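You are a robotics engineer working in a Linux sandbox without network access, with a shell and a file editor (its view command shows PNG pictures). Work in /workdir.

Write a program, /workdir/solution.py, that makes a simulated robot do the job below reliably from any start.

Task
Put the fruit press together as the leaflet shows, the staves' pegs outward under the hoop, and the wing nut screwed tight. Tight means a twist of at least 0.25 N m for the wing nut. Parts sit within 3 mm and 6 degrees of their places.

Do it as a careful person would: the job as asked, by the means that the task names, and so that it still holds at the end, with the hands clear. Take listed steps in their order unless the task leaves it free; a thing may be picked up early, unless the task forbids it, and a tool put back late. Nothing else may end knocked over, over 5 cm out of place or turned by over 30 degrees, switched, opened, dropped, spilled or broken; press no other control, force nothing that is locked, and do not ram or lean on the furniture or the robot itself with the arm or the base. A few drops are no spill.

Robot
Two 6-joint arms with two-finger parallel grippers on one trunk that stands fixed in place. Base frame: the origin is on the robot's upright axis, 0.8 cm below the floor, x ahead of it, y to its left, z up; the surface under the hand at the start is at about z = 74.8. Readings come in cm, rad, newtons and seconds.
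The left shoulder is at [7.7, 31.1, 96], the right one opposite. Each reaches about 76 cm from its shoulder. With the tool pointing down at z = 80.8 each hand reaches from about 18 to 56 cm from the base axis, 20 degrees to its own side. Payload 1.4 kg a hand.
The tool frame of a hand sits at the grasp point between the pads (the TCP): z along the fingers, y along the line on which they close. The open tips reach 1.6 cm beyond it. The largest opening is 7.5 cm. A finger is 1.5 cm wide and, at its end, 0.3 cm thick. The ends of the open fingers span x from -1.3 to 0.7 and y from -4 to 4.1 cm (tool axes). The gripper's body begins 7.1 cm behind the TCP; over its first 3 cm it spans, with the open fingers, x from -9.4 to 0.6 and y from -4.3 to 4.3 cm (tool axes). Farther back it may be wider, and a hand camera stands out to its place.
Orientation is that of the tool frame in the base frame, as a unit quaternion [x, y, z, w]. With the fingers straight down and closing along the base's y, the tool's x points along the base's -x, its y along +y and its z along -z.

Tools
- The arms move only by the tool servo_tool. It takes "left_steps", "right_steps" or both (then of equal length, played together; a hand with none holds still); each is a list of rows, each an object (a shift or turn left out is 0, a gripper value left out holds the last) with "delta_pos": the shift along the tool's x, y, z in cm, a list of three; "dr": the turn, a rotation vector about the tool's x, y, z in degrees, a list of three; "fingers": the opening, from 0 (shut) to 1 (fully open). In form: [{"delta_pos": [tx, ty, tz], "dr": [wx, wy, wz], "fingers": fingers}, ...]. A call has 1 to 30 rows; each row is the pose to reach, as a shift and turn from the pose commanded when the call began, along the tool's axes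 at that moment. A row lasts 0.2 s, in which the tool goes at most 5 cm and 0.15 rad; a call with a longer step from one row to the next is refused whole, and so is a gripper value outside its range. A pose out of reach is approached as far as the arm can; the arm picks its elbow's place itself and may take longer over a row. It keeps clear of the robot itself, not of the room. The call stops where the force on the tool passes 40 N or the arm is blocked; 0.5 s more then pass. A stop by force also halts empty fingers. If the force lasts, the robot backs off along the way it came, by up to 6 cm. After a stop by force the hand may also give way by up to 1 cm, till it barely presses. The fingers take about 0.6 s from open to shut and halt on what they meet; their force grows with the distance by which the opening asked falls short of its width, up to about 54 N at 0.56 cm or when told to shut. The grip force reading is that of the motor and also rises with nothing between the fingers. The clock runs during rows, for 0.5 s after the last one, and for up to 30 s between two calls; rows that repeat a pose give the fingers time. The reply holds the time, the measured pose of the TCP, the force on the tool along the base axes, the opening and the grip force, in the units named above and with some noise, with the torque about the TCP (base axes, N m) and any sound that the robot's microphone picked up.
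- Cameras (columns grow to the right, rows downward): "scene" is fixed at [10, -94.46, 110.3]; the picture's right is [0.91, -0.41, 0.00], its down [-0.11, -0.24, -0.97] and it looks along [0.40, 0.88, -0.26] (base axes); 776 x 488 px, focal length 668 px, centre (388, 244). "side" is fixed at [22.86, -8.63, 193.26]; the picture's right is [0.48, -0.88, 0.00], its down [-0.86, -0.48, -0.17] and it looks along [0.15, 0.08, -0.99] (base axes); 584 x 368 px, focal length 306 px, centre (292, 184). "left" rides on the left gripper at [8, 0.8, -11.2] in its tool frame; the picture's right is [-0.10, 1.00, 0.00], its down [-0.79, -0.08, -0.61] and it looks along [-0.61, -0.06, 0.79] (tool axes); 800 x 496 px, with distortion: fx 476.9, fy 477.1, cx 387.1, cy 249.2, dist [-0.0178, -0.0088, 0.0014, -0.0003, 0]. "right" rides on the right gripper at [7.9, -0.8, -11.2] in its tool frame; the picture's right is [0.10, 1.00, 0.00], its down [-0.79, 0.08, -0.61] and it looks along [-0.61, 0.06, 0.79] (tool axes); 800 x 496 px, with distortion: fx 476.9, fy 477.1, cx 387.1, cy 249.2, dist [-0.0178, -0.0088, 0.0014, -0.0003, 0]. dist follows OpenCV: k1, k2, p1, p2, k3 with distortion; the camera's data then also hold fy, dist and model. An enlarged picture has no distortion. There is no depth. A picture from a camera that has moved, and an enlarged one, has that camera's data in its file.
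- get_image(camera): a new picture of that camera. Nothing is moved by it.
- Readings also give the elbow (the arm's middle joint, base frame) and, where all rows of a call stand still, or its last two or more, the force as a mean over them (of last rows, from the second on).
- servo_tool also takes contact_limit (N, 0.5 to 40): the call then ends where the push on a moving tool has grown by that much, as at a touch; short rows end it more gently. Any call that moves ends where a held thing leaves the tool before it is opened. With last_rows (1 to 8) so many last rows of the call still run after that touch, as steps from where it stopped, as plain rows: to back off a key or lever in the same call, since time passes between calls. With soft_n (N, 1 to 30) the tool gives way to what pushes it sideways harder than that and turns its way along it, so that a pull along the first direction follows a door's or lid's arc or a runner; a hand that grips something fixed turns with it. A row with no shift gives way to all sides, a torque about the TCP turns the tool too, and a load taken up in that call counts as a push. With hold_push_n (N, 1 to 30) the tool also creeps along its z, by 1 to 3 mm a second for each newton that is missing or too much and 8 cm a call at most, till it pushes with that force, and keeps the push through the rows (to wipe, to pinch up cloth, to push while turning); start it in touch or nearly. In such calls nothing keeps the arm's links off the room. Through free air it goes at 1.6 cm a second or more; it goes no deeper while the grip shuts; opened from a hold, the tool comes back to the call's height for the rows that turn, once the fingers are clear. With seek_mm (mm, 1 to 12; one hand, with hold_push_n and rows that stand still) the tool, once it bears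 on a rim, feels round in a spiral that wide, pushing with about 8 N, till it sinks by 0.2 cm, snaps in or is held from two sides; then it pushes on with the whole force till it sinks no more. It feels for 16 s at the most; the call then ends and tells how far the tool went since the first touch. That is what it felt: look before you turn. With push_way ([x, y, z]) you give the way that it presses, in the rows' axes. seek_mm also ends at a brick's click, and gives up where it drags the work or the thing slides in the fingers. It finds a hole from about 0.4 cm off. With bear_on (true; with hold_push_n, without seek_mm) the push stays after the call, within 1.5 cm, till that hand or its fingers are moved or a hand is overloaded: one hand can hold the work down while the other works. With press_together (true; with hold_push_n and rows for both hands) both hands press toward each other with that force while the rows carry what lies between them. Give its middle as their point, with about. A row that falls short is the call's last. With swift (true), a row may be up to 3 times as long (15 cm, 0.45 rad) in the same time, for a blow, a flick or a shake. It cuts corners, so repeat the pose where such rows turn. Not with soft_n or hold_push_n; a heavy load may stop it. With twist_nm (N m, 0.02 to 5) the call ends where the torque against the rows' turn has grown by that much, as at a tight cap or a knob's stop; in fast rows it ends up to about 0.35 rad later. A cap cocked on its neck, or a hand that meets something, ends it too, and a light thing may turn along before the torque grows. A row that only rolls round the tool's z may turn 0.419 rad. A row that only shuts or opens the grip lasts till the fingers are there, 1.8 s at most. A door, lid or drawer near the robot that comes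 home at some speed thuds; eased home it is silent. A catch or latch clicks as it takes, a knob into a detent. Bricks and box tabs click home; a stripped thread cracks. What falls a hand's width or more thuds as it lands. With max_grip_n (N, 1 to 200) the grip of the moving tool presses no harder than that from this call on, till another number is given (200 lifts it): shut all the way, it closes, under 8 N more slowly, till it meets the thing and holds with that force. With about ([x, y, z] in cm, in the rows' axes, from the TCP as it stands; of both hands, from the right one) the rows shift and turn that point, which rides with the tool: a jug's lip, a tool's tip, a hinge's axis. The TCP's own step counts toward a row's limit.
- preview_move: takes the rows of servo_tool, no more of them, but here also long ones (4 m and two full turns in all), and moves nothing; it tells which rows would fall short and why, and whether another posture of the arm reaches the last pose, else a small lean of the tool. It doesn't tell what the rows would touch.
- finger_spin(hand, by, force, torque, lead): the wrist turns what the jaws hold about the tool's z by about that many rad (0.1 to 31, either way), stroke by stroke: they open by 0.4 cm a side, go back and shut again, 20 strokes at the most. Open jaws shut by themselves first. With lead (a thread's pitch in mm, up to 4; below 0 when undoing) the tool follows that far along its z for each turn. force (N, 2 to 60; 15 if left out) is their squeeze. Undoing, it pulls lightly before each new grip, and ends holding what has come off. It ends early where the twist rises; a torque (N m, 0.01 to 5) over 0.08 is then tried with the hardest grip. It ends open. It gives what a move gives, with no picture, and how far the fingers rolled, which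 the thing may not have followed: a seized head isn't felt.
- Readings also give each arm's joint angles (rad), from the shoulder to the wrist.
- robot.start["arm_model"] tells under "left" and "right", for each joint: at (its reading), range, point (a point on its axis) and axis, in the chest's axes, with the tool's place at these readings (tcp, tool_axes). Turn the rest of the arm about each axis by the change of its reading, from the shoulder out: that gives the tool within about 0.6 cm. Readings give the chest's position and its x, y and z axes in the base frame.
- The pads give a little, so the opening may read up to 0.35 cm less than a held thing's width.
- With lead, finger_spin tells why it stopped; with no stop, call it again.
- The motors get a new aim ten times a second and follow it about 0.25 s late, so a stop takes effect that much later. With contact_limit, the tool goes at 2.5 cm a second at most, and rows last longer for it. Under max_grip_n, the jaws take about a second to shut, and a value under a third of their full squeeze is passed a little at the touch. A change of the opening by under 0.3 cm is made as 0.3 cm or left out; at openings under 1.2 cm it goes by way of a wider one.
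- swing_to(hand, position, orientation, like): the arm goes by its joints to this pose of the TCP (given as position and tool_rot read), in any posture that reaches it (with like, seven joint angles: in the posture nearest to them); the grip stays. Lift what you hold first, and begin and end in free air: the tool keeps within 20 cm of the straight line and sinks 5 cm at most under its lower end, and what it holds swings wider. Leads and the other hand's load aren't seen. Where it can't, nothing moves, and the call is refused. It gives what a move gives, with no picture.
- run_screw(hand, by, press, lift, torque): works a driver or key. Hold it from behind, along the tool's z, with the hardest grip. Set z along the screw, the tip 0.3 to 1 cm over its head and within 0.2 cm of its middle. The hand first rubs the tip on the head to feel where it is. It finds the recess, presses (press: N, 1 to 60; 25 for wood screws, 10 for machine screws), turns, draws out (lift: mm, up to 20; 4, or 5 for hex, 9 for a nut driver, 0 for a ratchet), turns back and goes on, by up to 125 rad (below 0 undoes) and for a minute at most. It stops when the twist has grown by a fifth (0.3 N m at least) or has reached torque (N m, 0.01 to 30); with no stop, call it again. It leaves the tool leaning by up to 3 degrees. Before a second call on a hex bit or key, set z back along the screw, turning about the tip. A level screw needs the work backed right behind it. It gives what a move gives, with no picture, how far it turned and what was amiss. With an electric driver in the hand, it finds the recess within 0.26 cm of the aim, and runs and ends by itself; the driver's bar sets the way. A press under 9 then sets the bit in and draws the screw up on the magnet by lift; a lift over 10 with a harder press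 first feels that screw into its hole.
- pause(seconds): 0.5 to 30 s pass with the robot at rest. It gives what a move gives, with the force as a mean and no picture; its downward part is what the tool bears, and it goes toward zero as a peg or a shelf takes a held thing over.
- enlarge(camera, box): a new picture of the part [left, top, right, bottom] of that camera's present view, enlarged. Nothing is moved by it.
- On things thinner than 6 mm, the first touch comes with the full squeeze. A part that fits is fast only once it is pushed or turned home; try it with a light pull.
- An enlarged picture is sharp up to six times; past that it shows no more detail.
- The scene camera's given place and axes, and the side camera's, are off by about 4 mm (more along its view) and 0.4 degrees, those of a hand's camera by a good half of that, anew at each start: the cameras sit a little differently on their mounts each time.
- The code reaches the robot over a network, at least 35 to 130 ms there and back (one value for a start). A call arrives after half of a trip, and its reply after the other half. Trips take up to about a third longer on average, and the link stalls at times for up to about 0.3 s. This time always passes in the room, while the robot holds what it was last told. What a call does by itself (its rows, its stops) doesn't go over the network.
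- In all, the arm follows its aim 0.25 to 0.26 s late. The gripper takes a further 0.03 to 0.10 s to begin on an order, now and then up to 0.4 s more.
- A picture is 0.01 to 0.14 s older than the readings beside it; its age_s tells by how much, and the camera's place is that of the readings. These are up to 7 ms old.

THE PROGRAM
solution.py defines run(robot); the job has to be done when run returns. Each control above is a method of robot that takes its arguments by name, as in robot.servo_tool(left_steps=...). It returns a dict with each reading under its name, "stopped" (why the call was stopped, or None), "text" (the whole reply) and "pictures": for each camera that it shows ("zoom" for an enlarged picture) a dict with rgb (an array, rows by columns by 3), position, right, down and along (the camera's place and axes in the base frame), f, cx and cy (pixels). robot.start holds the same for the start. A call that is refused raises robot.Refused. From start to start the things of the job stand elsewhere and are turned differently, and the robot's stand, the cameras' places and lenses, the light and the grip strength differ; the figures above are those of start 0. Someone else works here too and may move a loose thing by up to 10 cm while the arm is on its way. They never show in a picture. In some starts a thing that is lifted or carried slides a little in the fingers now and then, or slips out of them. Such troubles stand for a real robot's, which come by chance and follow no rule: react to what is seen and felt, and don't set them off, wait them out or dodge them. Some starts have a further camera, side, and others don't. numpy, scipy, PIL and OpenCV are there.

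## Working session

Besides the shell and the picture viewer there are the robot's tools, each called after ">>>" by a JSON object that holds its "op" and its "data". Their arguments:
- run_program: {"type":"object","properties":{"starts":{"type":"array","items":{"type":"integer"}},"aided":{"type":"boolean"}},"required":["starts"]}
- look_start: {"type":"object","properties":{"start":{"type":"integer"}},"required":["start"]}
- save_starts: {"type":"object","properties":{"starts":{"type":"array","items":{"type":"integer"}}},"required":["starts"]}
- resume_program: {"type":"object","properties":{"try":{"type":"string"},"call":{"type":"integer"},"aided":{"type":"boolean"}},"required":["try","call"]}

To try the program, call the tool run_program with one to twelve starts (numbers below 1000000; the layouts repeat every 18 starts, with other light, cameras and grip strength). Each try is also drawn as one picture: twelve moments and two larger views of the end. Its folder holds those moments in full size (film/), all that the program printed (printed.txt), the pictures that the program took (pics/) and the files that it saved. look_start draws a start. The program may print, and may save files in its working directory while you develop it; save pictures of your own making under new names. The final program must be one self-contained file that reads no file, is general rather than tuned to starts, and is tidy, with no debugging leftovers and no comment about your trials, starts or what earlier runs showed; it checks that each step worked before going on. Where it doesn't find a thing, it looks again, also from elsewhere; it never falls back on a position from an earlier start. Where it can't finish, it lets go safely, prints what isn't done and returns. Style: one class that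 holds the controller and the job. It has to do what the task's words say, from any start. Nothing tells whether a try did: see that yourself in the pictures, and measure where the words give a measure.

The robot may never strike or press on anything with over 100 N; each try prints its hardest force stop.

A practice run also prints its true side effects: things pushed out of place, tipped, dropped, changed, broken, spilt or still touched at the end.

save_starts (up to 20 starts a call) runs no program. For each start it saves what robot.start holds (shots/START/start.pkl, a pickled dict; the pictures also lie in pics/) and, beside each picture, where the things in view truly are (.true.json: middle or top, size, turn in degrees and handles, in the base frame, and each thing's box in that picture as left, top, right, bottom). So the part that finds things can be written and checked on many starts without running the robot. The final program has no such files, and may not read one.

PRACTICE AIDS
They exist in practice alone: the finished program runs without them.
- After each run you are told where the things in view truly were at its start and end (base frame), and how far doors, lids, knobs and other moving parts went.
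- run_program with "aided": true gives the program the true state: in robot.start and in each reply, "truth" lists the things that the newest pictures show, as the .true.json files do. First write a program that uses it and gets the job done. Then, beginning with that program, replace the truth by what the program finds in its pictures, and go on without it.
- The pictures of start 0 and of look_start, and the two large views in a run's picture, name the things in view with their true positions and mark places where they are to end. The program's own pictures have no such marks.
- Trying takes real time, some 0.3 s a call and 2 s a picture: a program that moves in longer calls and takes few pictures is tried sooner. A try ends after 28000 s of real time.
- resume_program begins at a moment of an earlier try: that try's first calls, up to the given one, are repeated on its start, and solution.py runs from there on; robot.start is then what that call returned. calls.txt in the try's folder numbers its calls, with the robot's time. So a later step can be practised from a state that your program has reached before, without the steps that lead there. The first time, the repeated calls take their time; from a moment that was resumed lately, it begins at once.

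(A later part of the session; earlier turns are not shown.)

```bash
cd /workdir && ./res && ./virt_all 2>&1 | tail -20; ./res
```

```text
2551 lines
L1 [54. -8.] 32s Rst4 Rpa5 pan@43,-12 Rha4 Rha13 Rha8 Rbe5 Rbe12 Rbe5 NUDGED Rdr7 Rst5 Rst6 Rst6 Lst9 Rst5 Lst10 Lst10 Rst5 Lst10 Rst6 Lst6 NUDGED Lho8 Rdi5 Rwi7 Rwi-1/1.7 Rwi-2/3.1 Rwi-3/3.1
L6 [35.  0.] 27s Lpa5 pan@34,-4 Rha4 Rha14 Rha8 Rbe5 Rbe6 Rdr4 Lst7 Lst7 Lst7 Lst9 Rst9 Lst12 Rst7 Lst13 Rst5 Lst13 Lst6 Lho9 Rdi7 Rwi7 Rwi-3/3.1 Rwi-3/3.1 Rwi-3/3.1
L10 [34. -4.] 27s Rha5 Rha7 Rbe10 Rbe5 Rbe10 Rbe6 Rdr4 Lst7 Lst8 Lst8 Lst9 Lst10 Rst6 Lst10 Rst6 Lst6 Lst12 Lst6 Lho9 Rdi5 Rwi4 Rwi0/1.0 Rwi-3/3.1 Rwi-3/3.1
L4 [41. -5.] 29s Rbe4 Rst4 Rpa5 pan@36,-7 Rha8 Rha12 Rha9 Rbe6 Rbe10 Rbe5 Rdr5 Rst5 Rst6 Rst7 Lst8 Lst9 Lst10 Rst5 Lst9 Lst14 Lst5 Lho8 Rdi5 Rwi4 Rwi-3/3.1 Rwi-3/3.1 Rwi-3/3.1
L0 [45. -1.] 44s Rha4 Rpa5 pan@40,-13 Rha9 Rha9 Rha5 Rbe6 Rwi5 Rbe15 Rbe6 Rdr4 Rst7 Lst10 Rst6 Lst10 Rst5 Lst10 Rst6 Lst10 Rst5 Lst10 Rst5 Rst12 Lst14 Rst6 NUDGED Lho10 Rdi8 Rwi4 Rwi-1/1.3 Rwi-3/3.1 Rwi-3/3.1
L2 [ 45. -11.] 29s Rst4 Rpa5 pan@38,-8 Rha5 Rha9 Rbe9 Rbe5 Rbe10 Rbe5 Rdr4 Rst5 Rst6 Rst7 Rst7 Lst9 Lst10 Rst6 Lst10 Rst6 Lst8 Lho9 Rdi5 Rwi5 Rwi-1/1.6 Rwi-2/3.1 Rwi-3/3.1
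L3 [49.  5.] 23s Lst4 Lpa5 pan@38,11 Rha9 Rha10 Lha6 Rbe10 Lbe6 Rbe11 Lbe6 Rdr5 Lst4 Lst6 Lst6 Lst6 Lst6 Lst6 Lst7 Lst15 Lst5 Lho8 Rdi8 Rwi6 Lwi-2/2.8 Lwi-2/3.1 Lwi-3/3.1
L5 [49. -8.] 21s Rpa5 pan@42,-10 Rha9 Rha4 Rha11 Rha8 Rbe5 Rbe5 Rdr4 Rst5 Rst6 Rst6 Rst6 Rst9 Lst8 Lst6 Lst7 SLACK-0.03(release<_release) SLACK-0.03(travel<approach) Lho9 Rdi7 Rwi7 Rwi-1/1.9 Rwi-2/3.1 Rwi-3/3.1
L8 [47.  1.] 28s Rha4 Rpa5 pan@38,-3 Rha4 Rha8 Rbe6 Rbe17 Rdr4 Lst7 Rst7 Lst8 Lst8 Lst10 Lst10 Rst6 Lst8 Lst13 Lho9 Rdi6 Rwi4 Rwi0/1.1 Rwi-2/3.1 Rwi-3/3.1
L9 [50. -8.] 36s Rbe4 Rpa5 pan@37,-7 Rha4 Rha12 Rha9 Rbe5 Rbe5 Rdr4 Rst5 Rst6 Lst9 Lst10 Lst10 Rst6 Lst11 Rst6 Lst12 Rst6 Lst13 Rst6 Lho9 Rdi6 Rwi4 Rwi-1/1.3 Rwi-2/3.1 Rwi-2/3.1
L11 [47. -7.] 31s Rpa5 pan@36,-4 Rha5 Rha11 Rha8 Rbe6 Rbe15 Rbe6 NUDGED Rdr8 Rst6 Lst7 Lst9 Lst9 Lst10 Rst6 Lst13 Rst7 Lst14 Rst6 Lst16 Lst6 Lho8 Rdi8 Rwi4 Rwi-1/1.3 Rwi-2/3.1 Rwi-3/3.1
L13 [48.  4.] 32s Lha4 Lst4 Lpa5 pan@35,3 Lpa5 pan@38,6 Lha9 Lha4 Rha19 Rha8 Rbe10 Lbe6 Lbe17 Lbe7 Rdr5 Lst5 Lst5 Lst6 Lst5 Lst5 Lst6 Lst7 Lst12 Lho8 Rdi6 Rwi6 Lwi-2/2.9 Lwi-3/3.1 Lwi-3/3.1
L14 [40.  5.] 33s Lpa5 pan@35,-1 Rha5 Lha10 Rbe10 Rbe6 Rbe11 Rbe5 Rdr4 Lst6 Lst7 Lst8 Lst9 Lst10 Lst11 Rst6 Lst10 Rst6 Lst8 Lho9 Rdi7 Rwi4 Lwi-2/2.7 Lwi-3/3.1 Lwi-3/3.1
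L15 [55. -2.] 30s Lst4 Rst4 Lpa5 pan@38,-3 Rha5 Rha8 Rbe6 Rbe6 Rdr5 Rst6 Rst7 Lst8 Rst8 Lst10 Lst11 Rst7 Lst10 Rst6 Lst8 Lho9 Rdi7 Rwi4 Rwi-1/1.3 Rwi-3/3.1 Rwi-3/3.1
L16 [51. -6.] 30s Rha5 Rbe4 Rpa5 pan@41,-14 Rha5 Rha11 Rha8 Rbe5 Rbe16 Rdr4 Rst5 Rst6 Rst7 OTHER0.9(travel<approach) Rst10 Lst8 Lst10 Lst10 Rst5 Lst12 Rst5 NUDGED Lho8 Rdi6 Rwi6 Rwi-3/3.1 Rwi-3/3.1 Rwi-3/3.1
L17 [50. 16.] 31s Lst4 Lpa5 pan@39,15 Rha9 Lha5 Rha8 Lbe10 Lbe5 Lbe11 Lbe5 NUDGED Rdr7 Lst5 Lst5 Lst5 Lst6 Lst5 Lst5 Lst6 Lst10 Lst5 NUDGED Lho8 NUDGED Rdi8 Lwi9 Lwi-3/3.1 Lwi-3/3.1 Lwi-3/3.1
2551 lines
```

>>> {"op": "run_program", "data": {"starts": [105,106,109,121]}}

```text
start 105: the program ran to its end; ended at 1532 s after 982 calls; force stops 0; side effects: none; picture: runs/036_start105/film.png
truly, at the start (base frame, cm): press pan middle [54.5, -0.3, 80.9], turned -159.0 degrees; oak stave middle [27.0, 43.3, 78.4], turned 80.0 degrees; oak stave middle [30.2, 17.0, 78.4], turned 173.0 degrees; oak stave middle [32.8, 4.4, 78.4], turned -18.0 degrees; oak stave middle [33.6, -7.7, 78.4], turned -79.0 degrees; oak stave middle [46.5, 50.4, 78.4], turned 164.0 degrees; oak stave middle [34.6, 46.3, 78.4], turned -143.0 degrees; oak stave middle [48.8, 44.6, 78.4], turned -168.0 degrees; oak stave middle [34.7, 11.3, 78.4], turned 8.0 degrees; steel hoop middle [59.9, 27.8, 74.2], turned -72.0 degrees; half plate middle [45.8, -21.1, 75.2], turned 131.0 degrees; beech block middle [34.0, -18.1, 75.4], turned 23.0 degrees; half plate middle [34.1, -36.7, 75.2], turned -103.0 degrees; beech block middle [43.4, -33.3, 75.4], turned 138.0 degrees; drilled block middle [65.0, -40.7, 75.2], turned -162.0 degrees; iron disc middle [65.2, -29.7, 74.0], turned -17.0 degrees
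truly, at the end (base frame, cm): press pan middle [38.8, -2.2, 80.9], turned -140.0 degrees; oak stave middle [39.0, -9.4, 81.4], turned -4.0 degrees; oak stave middle [35.6, 1.6, 81.4], turned -140.0 degrees; oak stave middle [34.8, -7.2, 81.4], turned -49.0 degrees; oak stave middle [40.2, 3.1, 81.4], turned 175.0 degrees; oak stave middle [33.4, -2.6, 81.4], turned -95.0 degrees; oak stave middle [43.7, -8.0, 81.4], turned 40.0 degrees; oak stave middle [44.4, 0.8, 81.4], turned 130.0 degrees; oak stave middle [45.8, -3.7, 81.4], turned 85.0 degrees; steel hoop middle [39.6, -3.1, 84.4], turned -137.0 degrees; beech block middle [38.2, -4.4, 79.8], turned -140.0 degrees; half plate middle [41.2, -5.3, 78.2], turned -140.0 degrees; beech block middle [41.2, -1.9, 79.8], turned 40.0 degrees; drilled block middle [39.6, -3.3, 83.6], turned -140.0 degrees; iron disc middle [39.7, -3.2, 86.0], turned 18.0 degrees; wing nut middle [39.6, -3.2, 88.1], turned 50.0 degrees
[116|63|96]   peg -1.44 0.65 -2.09
[116|63|96]   peg -0.31 1.98 -2.29
[116|63|96] pan [55. -1.] shift [-16.  -2.   0.] 51.0 [253.]
[204|96|105] drag [('l', [55.0, -1.0], 60, 1.2), ('l', [39.0, -3.0], 60, 1.2)]
[248|117|112] pan [40. -3.] shift [0. 0. 0.] 33.0 [33.]
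[984|621|290] mended hoop [-0.53 -0.15  0.08] [-0.58  0.17  0.23 -1.77 -4.34  1.37]
[984|621|290] LOOK FOR stave [35. -7.  2.] 3
[995|629|299]   found [35.4 -6.7  8.1] [-0.   -0.08  1.  ] [0.8 0.7]
[1032|664|315] mended hoop [-0.56  0.19  0.22] [-0.3   0.    0.27 -0.99 -2.04  1.67]
[1053|686|325] mended hoop [-0.3   0.    0.27] [-0.12 -0.01  0.27 -0.85 -2.    1.75]
[1072|698|331] mended hoop [-0.12 -0.01  0.27] [ 0.04 -0.28  0.1   0.61 -0.18  1.99]
[1102|729|347] mended hoop [ 0.04 -0.28  0.1 ] [-0.01 -0.11  0.09  0.08 -0.45  2.9 ]
[1516|969|421] STOPPED stopped in row 20 (right hand): the torque grew by the amount asked; the commanded pose is now the measured one [] [0.68 0.75 1.14 1.16 1.55 0.22]
[1527|980|424] nut [   0.01    0.     14.68    0.01   -0.5  -168.74] True
The press is put together and tight.
[1532|982|424] END real 2447 cpu 132

start 106: the program ran to its end; ended at 1420 s after 876 calls; force stops 0; side effects: none; picture: runs/036_start106/film.png
truly, at the start (base frame, cm): press pan middle [50.6, -6.2, 82.1], turned -85.0 degrees; oak stave middle [33.3, 40.4, 79.6], turned -80.0 degrees; oak stave middle [31.7, 13.9, 79.6], turned 15.0 degrees; oak stave middle [29.9, 22.4, 79.6], turned 115.0 degrees; oak stave middle [34.3, -0.3, 79.6], turned -137.0 degrees; oak stave middle [40.8, 32.4, 80.0], turned -85.0 degrees; oak stave middle [58.5, 8.6, 79.6], turned 106.0 degrees; oak stave middle [44.7, 6.9, 79.6], turned 0.0 degrees; oak stave middle [32.0, 5.8, 79.6], turned -35.0 degrees; steel hoop middle [65.9, 25.5, 75.4], turned 90.0 degrees; half plate middle [37.1, -25.8, 76.4], turned 174.0 degrees; beech block middle [48.1, -22.2, 76.6], turned -152.0 degrees; half plate middle [44.9, -48.8, 76.4], turned 133.0 degrees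; beech block middle [63.8, -33.4, 76.6], turned -178.0 degrees; drilled block middle [44.5, -35.1, 76.4], turned -9.0 degrees; iron disc middle [56.7, -21.6, 75.2], turned 13.0 degrees
truly, at the end (base frame, cm): press pan middle [39.0, -12.0, 82.1], turned -113.0 degrees; oak stave middle [34.4, -10.0, 82.6], turned -113.0 degrees; oak stave middle [42.5, -18.3, 82.6], turned 21.0 degrees; oak stave middle [42.6, -6.8, 82.6], turned 157.0 degrees; oak stave middle [46.0, -10.2, 82.6], turned 112.0 degrees; oak stave middle [37.8, -6.7, 82.6], turned -159.0 degrees; oak stave middle [37.7, -18.2, 82.6], turned -23.0 degrees; oak stave middle [34.3, -14.8, 82.6], turned -67.0 degrees; oak stave middle [45.9, -15.0, 82.6], turned 66.0 degrees; steel hoop middle [40.2, -12.4, 85.6], turned -113.0 degrees; half plate middle [42.4, -13.5, 79.4], turned -113.0 degrees; beech block middle [40.8, -10.8, 81.0], turned -113.0 degrees; half plate middle [37.7, -11.5, 79.4], turned 67.0 degrees; beech block middle [39.5, -14.2, 81.0], turned -113.0 degrees; drilled block middle [40.1, -12.5, 84.8], turned 67.0 degrees; iron disc middle [40.1, -12.5, 87.2], turned 178.0 degrees
[133|70|108] pan [51. -6.] shift [-12.  -6.   0.] 49.0 [206.]
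[196|90|113] drag [('r', [52.0, -6.0], 60, 1.2), ('r', [40.0, -12.0], 60, 1.2)]
[235|109|120] pan [ 40. -13.] shift [0. 0. 0.] 33.0 [33.]
[856|540|267] nudge hoop [-4.5  3.6  0.  -0.   0.  -1.3] [0.26 1.18 0.9  0.44 1.78 0.35]
[866|544|268] nudge hoop [-4.5  3.6  0.  -0.   0.  -1.3] [ 0.35  1.22  0.9   0.51  1.78 -1.63]
[897|554|269] LOOK FOR hoop [62. 29.  0.] 0
[906|562|278]   found [60.9 29.8  0.8] [-0.  0.  1.] [0.73 1.13]
[980|617|300] mended hoop [-0.21 -0.09  0.24] [-0.08 -0.05  0.22  0.76 -1.74  0.65]
[998|629|306] mended hoop [-0.08 -0.05  0.22] [-0.14  0.08  0.03  0.16 -0.08  0.33]
[1089|687|325] STOPPED stopped in row 4 (right hand): the torque grew by the amount asked; the commanded pose is now the measured one [] [0.37 0.53 1.43 1.19 1.56 1.07]
[1402|862|373] STOPPED stopped in row 18 (right hand): the torque grew by the amount asked; the commanded pose is now the measured one [] [0.41 0.6  1.35 1.2  1.57 0.53]
[1414|874|376] nut [  0.     0.    14.71  -0.26  -0.03 -49.82] True
The press is put together and tight.
[1419|876|376] END real 2190 cpu 127

start 109: the program ran to its end; ended at 1594 s after 965 calls; force stops 0; side effects: none; picture: runs/036_start109/film.png
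truly, at the start (base frame, cm): press pan middle [52.9, -8.0, 80.7], turned -95.0 degrees; oak stave middle [44.1, 41.5, 78.2], turned -118.0 degrees; oak stave middle [35.9, 8.7, 78.2], turned 140.0 degrees; oak stave middle [51.2, 26.6, 78.2], turned -92.0 degrees; oak stave middle [36.6, -13.3, 78.2], turned 0.0 degrees; oak stave middle [52.4, 14.6, 78.2], turned -47.0 degrees; oak stave middle [41.2, 33.1, 78.2], turned -14.0 degrees; oak stave middle [49.1, 35.8, 78.2], turned 125.0 degrees; oak stave middle [37.8, -0.4, 78.2], turned -115.0 degrees; steel hoop middle [69.6, 18.5, 74.0], turned 71.0 degrees; half plate middle [42.2, -46.0, 75.0], turned -81.0 degrees; beech block middle [63.2, -60.7, 75.2], turned 25.0 degrees; half plate middle [56.5, -45.9, 75.0], turned -83.0 degrees; beech block middle [47.5, -36.1, 75.2], turned -115.0 degrees; drilled block middle [69.2, -46.8, 75.0], turned -82.0 degrees; iron disc middle [48.7, -27.0, 73.8], turned 97.0 degrees
truly, at the end (base frame, cm): press pan middle [43.4, -11.5, 80.7], turned -125.0 degrees; oak stave middle [43.4, -6.1, 81.2], turned -170.0 degrees; oak stave middle [50.6, -11.1, 81.2], turned 100.0 degrees; oak stave middle [40.8, -17.4, 81.2], turned -35.0 degrees; oak stave middle [49.6, -15.8, 81.2], turned 55.0 degrees; oak stave middle [38.2, -13.4, 81.2], turned -80.0 degrees; oak stave middle [45.5, -18.5, 81.2], turned 10.0 degrees; oak stave middle [39.3, -8.7, 81.2], turned -124.0 degrees; oak stave middle [48.0, -7.2, 81.2], turned 146.0 degrees; steel hoop middle [44.4, -12.3, 84.1], turned 54.0 degrees; half plate middle [46.5, -13.6, 78.0], turned -125.0 degrees; beech block middle [43.3, -13.8, 79.6], turned 55.0 degrees; half plate middle [42.4, -10.8, 78.0], turned 55.0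 degrees; beech block middle [45.6, -10.6, 79.6], turned -125.0 degrees; drilled block middle [44.5, -12.3, 83.4], turned 55.0 degrees; iron disc middle [44.4, -12.3, 85.8], turned 153.0 degrees
[128|69|104] pan [54. -8.] shift [-10.  -4.   0.] 55.0 [252.]
[193|89|109] drag [('r', [54.0, -8.0], 60, 1.2), ('r', [44.0, -12.0], 60, 1.2)]
[230|106|116] pan [ 44. -12.] shift [0. 0. 0.] 41.0 [41.]
[450|259|169] nudge drilled block [ 1.7  1.7  0.  -0.  -0.   1.3] [-0.5   1.23  1.24 -0.29  1.14  1.27]
[473|266|170] LOOK FOR drilled block [ 71. -45.   1.] 0
[484|275|179]   found [ 72.5 -44.4   1.8] [-0.   -0.01  1.  ] [0.89 1.17]
[1021|633|297] nudge hoop [-3.1  4.9  0.  -0.   0.  -1.3] [ 0.35  1.23  0.99  0.33  1.49 -1.65]
[1054|643|298] LOOK FOR hoop [66. 24.  0.] 0
[1064|651|307]   found [66.8 20.7  0.8] [ 0. -0.  1.] [0.66 0.96]
[1151|705|329] mended hoop [0.04 0.07 0.14] [ 0.17 -0.06  0.02 -0.09  0.15 -0.93]
[1218|758|351] mended hoop [ 0.17 -0.06  0.02] [ 0.09  0.02  0.03 -0.08  0.2  -0.22]
[1577|952|409] STOPPED stopped in row 9 (right hand): the torque grew by the amount asked; the commanded pose is now the measured one [] [ 0.47  0.79  1.09  1.25  1.58 -0.25]
[1589|963|412] nut [ 0.01  0.01 14.7  -0.03 -0.02  9.38] True
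The press is put together and tight.
[1593|965|412] END real 2345 cpu 137

start 121: the program ran to its end; ended at 1380 s after 837 calls; force stops 0; side effects: none; picture: runs/036_start121/film.png
truly, at the start (base frame, cm): press pan middle [49.5, 9.2, 81.2], turned -87.0 degrees; oak stave middle [28.6, 31.6, 78.7], turned 177.0 degrees; oak stave middle [46.5, 31.4, 78.7], turned -55.0 degrees; oak stave middle [39.3, 22.6, 78.7], turned -85.0 degrees; oak stave middle [34.4, 9.6, 78.7], turned 28.0 degrees; oak stave middle [56.4, 25.2, 78.7], turned -92.0 degrees; oak stave middle [49.9, 22.9, 78.7], turned -53.0 degrees; oak stave middle [45.3, 48.5, 78.7], turned 75.0 degrees; oak stave middle [27.4, 37.3, 78.7], turned -70.0 degrees; steel hoop middle [64.5, 42.9, 74.5], turned 52.0 degrees; half plate middle [34.0, -1.2, 75.5], turned 77.0 degrees; beech block middle [67.1, -9.1, 75.7], turned -147.0 degrees; half plate middle [70.0, -31.3, 75.5], turned -42.0 degrees; beech block middle [37.7, -13.7, 75.7], turned 58.0 degrees; drilled block middle [39.0, -29.4, 75.5], turned -79.0 degrees; iron disc middle [46.5, -17.9, 74.3], turned 5.0 degrees
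truly, at the end (base frame, cm): press pan middle [35.8, 3.5, 81.2], turned -84.0 degrees; oak stave middle [36.4, 9.9, 81.7], turned -174.0 degrees; oak stave middle [33.2, -1.2, 81.7], turned -39.0 degrees; oak stave middle [41.1, 8.6, 81.7], turned 141.0 degrees; oak stave middle [42.0, -0.3, 81.7], turned 51.0 degrees; oak stave middle [32.2, 7.7, 81.7], turned -129.0 degrees; oak stave middle [37.8, -2.5, 81.7], turned 6.0 degrees; oak stave middle [30.8, 3.0, 81.7], turned -84.0 degrees; oak stave middle [43.3, 4.3, 81.7], turned 96.0 degrees; steel hoop middle [37.0, 3.7, 84.7], turned -84.0 degrees; half plate middle [39.6, 3.9, 78.5], turned -84.0 degrees; beech block middle [36.8, 5.6, 80.1], turned 96.0 degrees; half plate middle [34.6, 3.5, 78.5], turned 96.0 degrees; beech block middle [37.4, 1.7, 80.1], turned 96.0 degrees; drilled block middle [37.1, 3.7, 83.9], turned 96.0 degrees; iron disc middle [37.1, 3.7, 86.3], turned 93.0 degrees
[133|70|108]   peg -2.17 1.65 -3.83
[133|70|108] pan [51.  9.] shift [-14.  -6.   0.] 47.0 [213.]
[218|104|117] drag [('l', [51.0, 9.0], 60, 1.2), ('l', [37.0, 3.0], 60, 1.2)]
[256|123|124] pan [37.  4.] shift [0. 0. 0.] 28.0 [28.]
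[1053|655|313] STOPPED stopped in row 4 (left hand): the torque grew by the amount asked; the commanded pose is now the measured one [] [0.62 0.63 1.31 1.19 1.55 1.  ]
[1365|825|357] STOPPED stopped in row 6 (left hand): the torque grew by the amount asked; the commanded pose is now the measured one [] [ 0.79  0.53  1.48  1.09  1.53 -1.42]
[1374|835|360] nut [  0.01  -0.01  14.69  -0.2   -0.35 157.54] True
The press is put together and tight.
[1379|837|360] END real 2152 cpu 121
```

View /workdir/runs/036_start105/film.png

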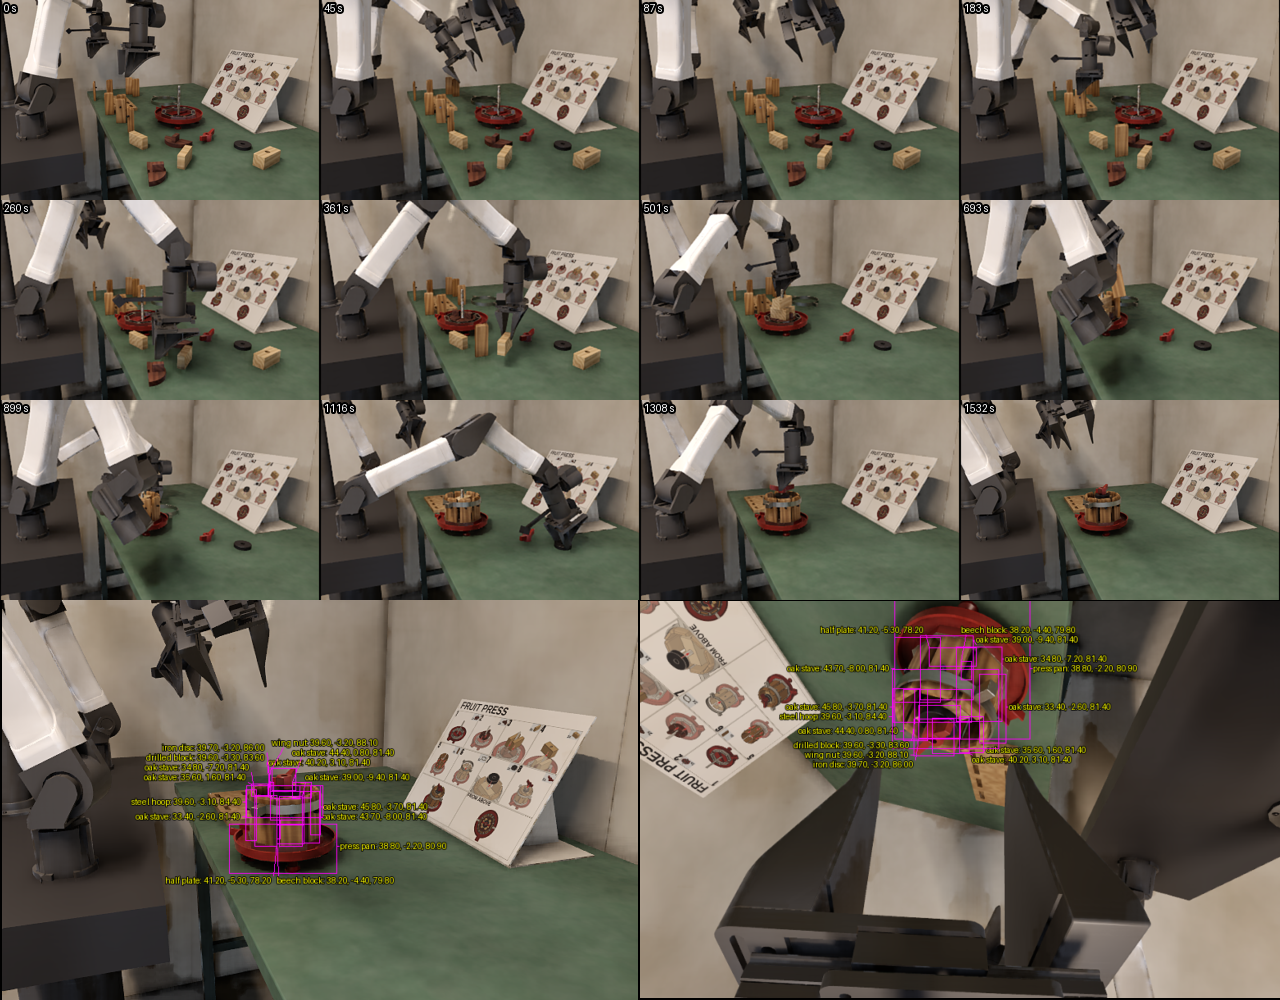

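```bash
cd /workdir && grep -n -i "hoop\|centre\|poked" runs/036_start105/log.txt | grep -v "watch\|  fit\|obs" | cut -c1-190 | head -70
```

```text
185:[116|63|65]   guess hoop [60.  27.8  0.8] -72 [ 0. -0.  1.] 0.76 1.32 0.02
1020:[867|531|255] CHECKPOINT before hoop 531
1021:[867|531|255] plan hoop 17.1 [('l', [60.0, 28.0], 10, 1.4), ('l', [53.0, 13.0], 10, 1.4), ('r', [53.0, 13.0], 40, 1.4), ('r', [40.0, -3.0], 40, 1.4)]
1049:[902|550|259] plan hoop 9.9 [('r', [53.0, 13.0], 30, 1.4), ('r', [40.0, -3.0], 30, 1.4)]
1094:[945|577|268]   centre [-0.38 -0.25  0.34 -0.47  1.21  0.16] [0.3, -0.7, 2.7]
1105:[950|583|271]   centre [-0.07 -0.27  0.43 -0.58  1.69  0.89] [-3.6, -1.7, -2.2]
1116:[955|589|274]   centre [ 0.   -0.04  0.46 -0.89  1.8   1.05] [0.5, 2.7, -1.1]
1122:[960|595|277]   LEFT hoop [-0.53 -0.15  0.08  0.59 -1.64  1.05]
1136:[969|603|281]   centre [-0.51 -0.12  0.09  0.45 -1.64  1.1 ] [-0.8, 0.6, -1.0]
1147:[974|609|284]   centre [-0.33 -0.11  0.66  0.21 -0.29  1.34] [-1.5, 0.5, 0.6]
1158:[979|615|287]   centre [-0.01 -0.03  0.74  0.02 -0.13  1.3 ] [-0.1, -1.1, -3.7]
1164:[984|621|290] mended hoop [-0.53 -0.15  0.08] [-0.58  0.17  0.23 -1.77 -4.34  1.37]
1198:[1007|637|303]   centre [-0.58  0.18  0.23 -1.71 -4.37  1.31] [-1.6, 1.7, -0.3]
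1209:[1012|643|306]   centre [-0.37  0.1   0.71 -1.62 -3.02  1.24] [-2.4, -2.8, -4.0]
1220:[1018|649|309]   centre [-0.24  0.13  0.86 -1.52 -2.33  1.2 ] [3.1, 1.1, -2.1]
1231:[1022|655|312]   centre [-0.19  0.1   1.   -1.33 -1.82  1.12] [5.7, 2.8, -3.3]
1243:[1032|664|315] mended hoop [-0.56  0.19  0.22] [-0.3   0.    0.27 -0.99 -2.04  1.67]
1260:[1043|674|319]   centre [-0.28  0.05  0.27 -1.11 -2.13  1.76] [-2.2, -2.0, -0.6]
1271:[1048|680|322]   centre [-0.05  0.01  0.31 -1.08 -1.84  1.71] [0.9, -0.2, -0.3]
1277:[1053|686|325] mended hoop [-0.3   0.    0.27] [-0.12 -0.01  0.27 -0.85 -2.    1.75]
1285:[1064|692|328]   poked [-0.07  0.06  0.08] [-0.3, -0.9, 2.6]
1287:[1067|693|328]   poked [-0.47 -0.41 -0.42] [0.7, -0.2, 6.1]
1289:[1071|694|328]   poked [-0.46 -0.16 -0.04] [0.3, 0.5, -3.2]
1294:[1072|698|331] mended hoop [-0.12 -0.01  0.27] [ 0.04 -0.28  0.1   0.61 -0.18  1.99]
1306:[1082|705|335]   centre [ 0.   -0.28  0.1   0.44 -0.19  2.38] [1.0, 0.4, 3.1]
1317:[1087|711|338]   centre [ 0.04 -0.17  0.08  0.53 -0.31  2.66] [-2.3, 0.0, 0.3]
1328:[1092|717|341]   centre [ 0.02 -0.19  0.12  0.28 -0.52  2.79] [-1.1, 0.6, 4.0]
1339:[1097|723|344]   centre [ 0.01 -0.1   0.1   0.12 -0.5   3.05] [-2.7, -1.0, -3.5]
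1345:[1102|729|347] mended hoop [ 0.04 -0.28  0.1 ] [-0.01 -0.11  0.09  0.08 -0.45  2.9 ]
```

>>> {"op": "run_program", "data": {"starts": [108,110,97,118]}}

```text
start 108: the program ran to its end; ended at 889 s after 450 calls; force stops 0; side effects: none; picture: runs/037_start108/film.png
truly, at the start (base frame, cm): press pan middle [45.4, -2.7, 82.0], turned 3.0 degrees; oak stave middle [47.9, 25.9, 79.5], turned -79.0 degrees; oak stave middle [32.5, 25.3, 79.5], turned -13.0 degrees; oak stave middle [67.3, 15.9, 79.5], turned 139.0 degrees; oak stave middle [56.7, 14.4, 79.5], turned 73.0 degrees; oak stave middle [31.4, 13.0, 79.5], turned -87.0 degrees; oak stave middle [43.1, 31.0, 79.9], turned -87.0 degrees; oak stave middle [34.9, 47.2, 79.5], turned -78.0 degrees; oak stave middle [44.2, 46.2, 79.5], turned -19.0 degrees; steel hoop middle [71.3, 30.6, 75.3], turned -83.0 degrees; half plate middle [38.7, -21.2, 76.3], turned 130.0 degrees; beech block middle [77.1, -32.5, 76.5], turned 91.0 degrees; half plate middle [34.0, -38.0, 76.3], turned 112.0 degrees; beech block middle [46.3, -34.9, 76.5], turned 174.0 degrees; drilled block middle [51.2, -22.6, 76.3], turned 41.0 degrees; iron disc middle [64.3, -45.9, 75.1], turned 90.0 degrees
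truly, at the end (base frame, cm): press pan middle [36.1, -5.0, 82.0], turned 1.0 degrees; oak stave middle [47.9, 25.9, 79.5], turned -79.0 degrees; oak stave middle [32.5, 25.3, 79.5], turned -13.0 degrees; oak stave middle [67.3, 15.9, 79.5], turned 139.0 degrees; oak stave middle [56.7, 14.4, 79.5], turned 73.0 degrees; oak stave middle [31.4, 13.0, 79.5], turned -87.0 degrees; oak stave middle [43.1, 31.0, 79.9], turned -87.0 degrees; oak stave middle [34.9, 47.2, 79.5], turned -78.0 degrees; oak stave middle [44.2, 46.2, 79.5], turned -19.0 degrees; steel hoop middle [71.3, 30.6, 75.3], turned -83.0 degrees; half plate middle [36.1, -6.2, 79.3], turned -179.0 degrees; beech block middle [77.1, -32.5, 76.5], turned 91.0 degrees; half plate middle [36.1, -1.1, 79.3], turned 1.0 degrees; beech block middle [38.0, -3.7, 80.9], turned -179.0 degrees; drilled block middle [51.2, -22.6, 76.3], turned 41.0 degrees; iron disc middle [64.3, -45.9, 75.1], turned 90.0 degrees
[125|68|109]   peg -0.03 1.76 -1.79
[125|68|109]   peg 0.0 0.0 0.0
[125|68|109]   peg 0.0 0.0 0.0
[125|68|109] LOOK FOR drilled block [0. 0. 0.] 0
[204|97|127]   found [ 52.2 -21.8   1.8] [ 0.01 -0.    1.  ] [0.83 1.13]
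[204|97|127] LOOK FOR hoop [0. 0. 0.] 0
[263|127|145]   found [ 51.3 -60.5   8.2] [-0.24 -0.76  0.61] [0.53 0.33]
[263|127|145] LOOK FOR half plate [0. 0. 0.] 0
[315|154|167]   found [ 35.2 -37.2   0.9] [ 0.   -0.01  1.  ] [0.81 1.13]
[315|154|167] LOOK FOR beech block [0. 0. 0.] 0
[372|180|185]   found [ 47.2 -34.2   2. ] [0.   0.01 1.  ] [0.86 1.82]
[372|180|185] LOOK FOR stave [0. 0. 0.] 0
[428|207|206]   found [57.  15.3  5. ] [-0. -0.  1.] [0.79 0.91]
[428|207|206] pan [41. -3.] shift [-4.  0.  0.] 38.0 [90.]
[446|212|207] drag [('r', [41.0, -3.0], 60, 1.2), ('r', [37.0, -3.0], 60, 1.2)]
[472|225|213] pan [37. -3.] shift [0. 0. 0.] 24.0 [24.]
[503|246|222] LOOK FOR stave [33. 26.  1.] 3
[516|255|231]   found [33.3 26.3  5. ] [ 0. -0.  1.] [0.71 1.35]
[583|295|244] LOOK FOR stave [33. 26.  2.] 2
[597|304|257]   found [33.3 26.3  5. ] [ 0. -0.  1.] [0.71 1.35]
[648|337|269] LOOK FOR stave [68. 16.  2.] 2
[662|347|278]   peg 0.0 0.0 0.0
[662|347|279]   peg 0.0 0.0 0.0
[662|347|280]   found [67.7 16.4  5. ] [-0.  0.  1.] [0.68 1.21]
[662|347|280] UNDO stave for beech block
[662|347|280] LOOK FOR pan [37. -3. -0.] 5
[685|357|289]   found [37.  -3.1  0. ] [0. 0. 1.] [0.64 0.58]
[685|357|289] LOOK FOR stave [68. 16.  1.] 2
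[709|367|302]   found [67.7 16.4  4.5] [ 0.  0. -1.] [0.65 1.14]
[709|367|302] LOOK FOR stave [ 36. -13.   3.] 6
[730|377|308]   peg -0.18 -0.14 -0.04
[730|377|308]   found [64.2 17.9  2. ] [-1.    0.   -0.01] [0.6  0.24]
[730|377|308] LOOK FOR pan [37. -3. -0.] 2
[888|450|349]   found [31.5 -4.9 -0. ] [-0.01 -0.    1.  ] [0.64 0.58]
[888|450|349] LOOK FOR stave [68. 16.  1.] 2
[888|450|349]                  ~~~~~~~~~~~~~~^^^^^^^^^^^^^^^^^^^^^^^^^^^^^^^^
  File "solution.py", line 1302, in clearance
    low, high = middles.min((0, 1)), middles.max((0, 1))
                ~~~~~~~~~~~^^^^^^^^
    return umr_minimum(a, axis, None, out, keepdims, initial, where)
ValueError: zero-size array to reduction operation minimum which has no identity

[888|450|349] END real 1093 cpu 198

start 110: the program ran to its end; ended at 1440 s after 889 calls; force stops 0; side effects: none; picture: runs/037_start110/film.png
truly, at the start (base frame, cm): press pan middle [44.9, -10.8, 82.2], turned -92.0 degrees; oak stave middle [47.5, 6.6, 79.7], turned -147.0 degrees; oak stave middle [26.2, 30.8, 79.7], turned -123.0 degrees; oak stave middle [33.6, 38.2, 79.7], turned 146.0 degrees; oak stave middle [29.9, -9.2, 79.7], turned 25.0 degrees; oak stave middle [28.0, 20.0, 79.7], turned 51.0 degrees; oak stave middle [46.6, 36.9, 79.7], turned -79.0 degrees; oak stave middle [29.7, 2.3, 79.7], turned -152.0 degrees; oak stave middle [58.0, 9.1, 79.7], turned 26.0 degrees; steel hoop middle [57.5, 24.3, 75.5], turned -86.0 degrees; half plate middle [29.9, -40.8, 76.6], turned -22.0 degrees; beech block middle [52.7, -46.6, 76.7], turned 84.0 degrees; half plate middle [30.2, -55.2, 76.6], turned 106.0 degrees; beech block middle [59.7, -18.3, 76.7], turned -23.0 degrees;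 drilled block middle [41.2, -54.6, 76.5], turned -34.0 degrees; iron disc middle [43.4, -30.4, 75.3], turned 128.0 degrees
truly, at the end (base frame, cm): press pan middle [38.7, -9.1, 82.2], turned -92.0 degrees; oak stave middle [40.3, -2.8, 82.7], turned 177.0 degrees; oak stave middle [35.7, -4.5, 82.7], turned -138.0 degrees; oak stave middle [39.7, -15.4, 82.7], turned -2.0 degrees; oak stave middle [46.3, -9.4, 82.7], turned 88.0 degrees; oak stave middle [44.3, -13.8, 82.7], turned 43.0 degrees; oak stave middle [35.4, -13.4, 82.7], turned -47.0 degrees; oak stave middle [44.7, -4.9, 82.7], turned 133.0 degrees; oak stave middle [33.7, -8.9, 82.7], turned -92.0 degrees; steel hoop middle [40.0, -9.1, 85.7], turned -92.0 degrees; half plate middle [37.5, -9.0, 79.5], turned 88.0 degrees; beech block middle [40.0, -7.3, 81.1], turned 88.0 degrees; half plate middle [42.6, -9.2, 79.5], turned -92.0 degrees; beech block middle [39.8, -11.0, 81.1], turned -92.0 degrees; drilled block middle [39.9, -9.1, 84.9], turned 88.0 degrees; iron disc middle [40.0, -9.1, 87.3], turned -148.0 degrees
[149|75|107] pan [ 46. -11.] shift [-6.  2.  0.] 45.0 [105.]
[214|96|112] drag [('r', [46.0, -11.0], 60, 1.2), ('r', [40.0, -9.0], 60, 1.2)]
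[241|111|118] pan [40. -9.] shift [0. 0. 0.] 32.0 [32.]
[1425|876|375] STOPPED stopped in row 10 (right hand): the torque grew by the amount asked; the commanded pose is now the measured one [] [ 0.59  0.63  1.3   1.15  1.57 -0.16]
[1436|887|378] nut [  0.01   0.01  14.69  -0.1    0.15 159.27] True
The press is put together and tight.
[1440|889|378] END real 2352 cpu 118

start 97: the program ran to its end; ended at 4364 s after 2180 calls; force stops 2, the hardest at 43 N; side effects: none; picture: runs/037_start97/film.png
truly, at the start (base frame, cm): press pan middle [43.7, -7.4, 82.4], turned 9.0 degrees; oak stave middle [26.5, 31.0, 79.9], turned -37.0 degrees; oak stave middle [39.8, 8.7, 79.9], turned 50.0 degrees; oak stave middle [28.3, -2.6, 79.9], turned 89.0 degrees; oak stave middle [51.2, 8.2, 79.9], turned 17.0 degrees; oak stave middle [25.7, 12.1, 79.9], turned -179.0 degrees; oak stave middle [62.5, -5.1, 79.9], turned 29.0 degrees; oak stave middle [44.3, 46.0, 79.9], turned 58.0 degrees; oak stave middle [61.3, 1.5, 79.9], turned 77.0 degrees; steel hoop middle [58.7, 28.0, 75.7], turned -3.0 degrees; half plate middle [41.9, -31.7, 76.7], turned 93.0 degrees; beech block middle [33.6, -38.2, 76.9], turned -88.0 degrees; half plate middle [34.4, -50.0, 76.7], turned 116.0 degrees; beech block middle [49.2, -50.6, 76.9], turned 23.0 degrees; drilled block middle [50.2, -37.2, 76.7], turned 105.0 degrees; iron disc middle [60.7, -35.6, 75.5], turned -138.0 degrees
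truly, at the end (base frame, cm): press pan middle [37.0, -16.1, 82.4], turned -7.0 degrees; oak stave middle [31.0, -14.1, 82.9], turned -97.0 degrees; oak stave middle [43.2, -15.6, 82.9], turned 83.0 degrees; oak stave middle [42.2, -11.0, 82.9], turned 128.0 degrees; oak stave middle [36.5, -21.1, 82.9], turned -7.0 degrees; oak stave middle [38.0, -8.6, 82.9], turned 174.0 degrees; oak stave middle [41.1, -19.7, 82.9], turned 38.0 degrees; oak stave middle [32.3, -18.8, 82.9], turned -52.0 degrees; oak stave middle [33.3, -9.9, 82.9], turned -142.0 degrees; steel hoop middle [37.1, -14.8, 85.9], turned -7.0 degrees; half plate middle [36.9, -17.3, 79.7], turned 173.0 degrees; beech block middle [39.1, -14.9, 81.3], turned -7.0 degrees; half plate middle [37.5, -12.3, 79.7], turned -7.0 degrees; beech block middle [35.2, -14.8, 81.3], turned 173.0 degrees; drilled block middle [37.2, -14.8, 85.1], turned 173.0 degrees; iron disc middle [37.2, -14.9, 87.5], turned -144.0 degrees
33|2163|1161] STOPPED None ["right hand out of reach, approached as far as the arm can: row 4 (row 4: the arm would meet the robot's body; short by 0.8 cm and 0.0 rad)"] [-0.41 -0.23  2.71  0.49  1.57  1.62]
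[4333|2163|1161] nudge wing nut [ 2.6  0.4  0.  -0.  -0.   1.3] [-0.39  0.17  2.67  0.09  1.57  1.64]
[4336|2165|1161] STOPPED None ["right hand out of reach, approached as far as the arm can: row 4 (row 4: the arm would meet the robot's body; short by 0.9 cm and 0.0 rad)"] [-0.4  -0.24  2.71  0.49  1.57  1.62]
[4336|2165|1161] nudge wing nut [ 2.6  0.4  0.  -0.  -0.   1.3] [-0.39  0.17  2.67  0.09  1.57  1.64]
[4340|2167|1161] STOPPED None ["right hand out of reach, approached as far as the arm can: row 4 (row 4: the arm would meet the robot's body; short by 0.9 cm and 0.0 rad)"] [-0.41 -0.23  2.71  0.49  1.57  1.62]
[4340|2167|1161] nudge wing nut [ 2.6  0.4  0.  -0.  -0.   1.3] [-0.39  0.17  2.67  0.09  1.57  1.64]
[4343|2169|1161] STOPPED None ["right hand out of reach, approached as far as the arm can: row 4 (row 4: the arm would meet the robot's body; short by 0.8 cm and 0.0 rad)"] [-0.41 -0.23  2.71  0.48  1.57  1.62]
[4343|2169|1161] nudge wing nut [ 2.6  0.4  0.  -0.  -0.   1.3] [-0.39  0.17  2.67  0.09  1.57  1.64]
[4346|2171|1161] STOPPED None ["right hand out of reach, approached as far as the arm can: row 4 (row 4: the arm would meet the robot's body; short by 1.0 cm and 0.0 rad)"] [-0.41 -0.23  2.71  0.49  1.57  1.62]
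[4346|2171|1161] nudge wing nut [ 2.6  0.4  0.  -0.  -0.   1.3] [-0.39  0.17  2.67  0.09  1.57  1.64]
[4349|2173|1161] STOPPED None ["right hand out of reach, approached as far as the arm can: row 4 (row 4: the arm would meet the robot's body; short by 0.9 cm and 0.0 rad)"] [-0.41 -0.22  2.7   0.48  1.57  1.62]
[4349|2173|1161] nudge wing nut [ 2.6  0.4  0.  -0.  -0.   1.3] [-0.39  0.17  2.67  0.09  1.57  1.64]
[4352|2175|1161] STOPPED None ["right hand out of reach, approached as far as the arm can: row 4 (row 4: the arm would meet the robot's body; short by 0.7 cm and 0.0 rad)"] [-0.41 -0.22  2.7   0.48  1.57  1.62]
[4352|2175|1161] nudge wing nut [ 2.6  0.4  0.  -0.  -0.   1.3] [-0.39  0.17  2.67  0.09  1.57  1.64]
[4355|2177|1161] STOPPED None ["right hand out of reach, approached as far as the arm can: row 4 (row 4: the arm would meet the robot's body; short by 0.9 cm and 0.0 rad)"] [-0.41 -0.23  2.71  0.49  1.57  1.62]
Held up: the wing nut isn't screwed home.
Not done: wing nut.
[4363|2180|1161] END real 4418 cpu 686

start 118: the program ran to its end; ended at 1346 s after 831 calls; force stops 0; side effects: none; picture: runs/037_start118/film.png
truly, at the start (base frame, cm): press pan middle [34.2, -2.6, 82.2], turned -177.0 degrees; oak stave middle [28.2, 44.9, 79.7], turned 176.0 degrees; oak stave middle [45.2, 44.3, 79.7], turned 105.0 degrees; oak stave middle [47.4, 5.9, 79.7], turned -52.0 degrees; oak stave middle [24.1, 24.8, 79.7], turned 8.0 degrees; oak stave middle [37.5, 49.9, 79.7], turned 98.0 degrees; oak stave middle [60.1, 7.3, 79.7], turned -53.0 degrees; oak stave middle [25.1, 37.5, 79.7], turned 72.0 degrees; oak stave middle [21.2, 30.1, 79.7], turned -128.0 degrees; steel hoop middle [50.9, 22.8, 75.5], turned -102.0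 degrees; half plate middle [33.8, -28.8, 76.5], turned -33.0 degrees; beech block middle [54.9, -15.3, 76.7], turned -20.0 degrees; half plate middle [33.6, -42.5, 76.5], turned -40.0 degrees; beech block middle [54.5, -5.8, 76.7], turned -53.0 degrees; drilled block middle [41.0, -18.4, 76.5], turned 19.0 degrees; iron disc middle [52.6, -30.8, 75.3], turned -91.0 degrees
truly, at the end (base frame, cm): press pan middle [34.2, -2.6, 82.2], turned -177.0 degrees; oak stave middle [40.6, -3.5, 82.7], turned 93.0 degrees; oak stave middle [38.5, 0.8, 82.7], turned 138.0 degrees; oak stave middle [34.7, -10.1, 82.7], turned 4.0 degrees; oak stave middle [39.0, -8.1, 82.7], turned 48.0 degrees; oak stave middle [28.0, -4.2, 82.7], turned -88.0 degrees; oak stave middle [29.6, 0.3, 82.7], turned -132.0 degrees; oak stave middle [30.2, -8.6, 82.7], turned -43.0 degrees; oak stave middle [34.0, 2.4, 82.7], turned -176.0 degrees; steel hoop middle [34.4, -3.9, 85.7], turned -177.0 degrees; half plate middle [34.2, -1.3, 79.5], turned 3.0 degrees; beech block middle [36.2, -3.7, 81.1], turned 3.0 degrees; half plate middle [34.3, -6.3, 79.5], turned -177.0 degrees; beech block middle [32.2, -4.0, 81.1], turned 3.0 degrees; drilled block middle [34.3, -3.9, 84.9], turned 3.0 degrees; iron disc middle [34.2, -3.9, 87.3], turned -95.0 degrees
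[140|73|109] pan [34. -4.] shift [0. 0. 0.] 25.0 [25.]
[202|97|118] LOOK FOR disc [ 53. -32.   0.] 3
[214|105|127]   found [ 52.1 -31.    0.5] [-0.   -0.02  1.  ] [0.85 1.97]
[370|208|159] LOOK FOR stave [47.  6.  2.] 2
[384|217|168]   found [47.3  6.   5.1] [0. 0. 1.] [0.76 1.48]
[923|585|301] mended hoop [-0.36  0.01  0.03] [-0.04  0.04  0.04  0.18 -0.09 -0.65]
[1009|642|320] STOPPED stopped in row 4 (right hand): the torque grew by the amount asked; the commanded pose is now the measured one [] [0.68 0.47 1.49 1.1  1.54 1.  ]
[1331|818|368] STOPPED stopped in row 15 (right hand): the torque grew by the amount asked; the commanded pose is now the measured one [] [0.73 0.55 1.41 1.1  1.55 0.37]
[1342|829|371] nut [-0.   -0.03 14.7  -0.12 -0.32 39.88] True
The press is put together and tight.
[1346|831|371] END real 2290 cpu 128
```

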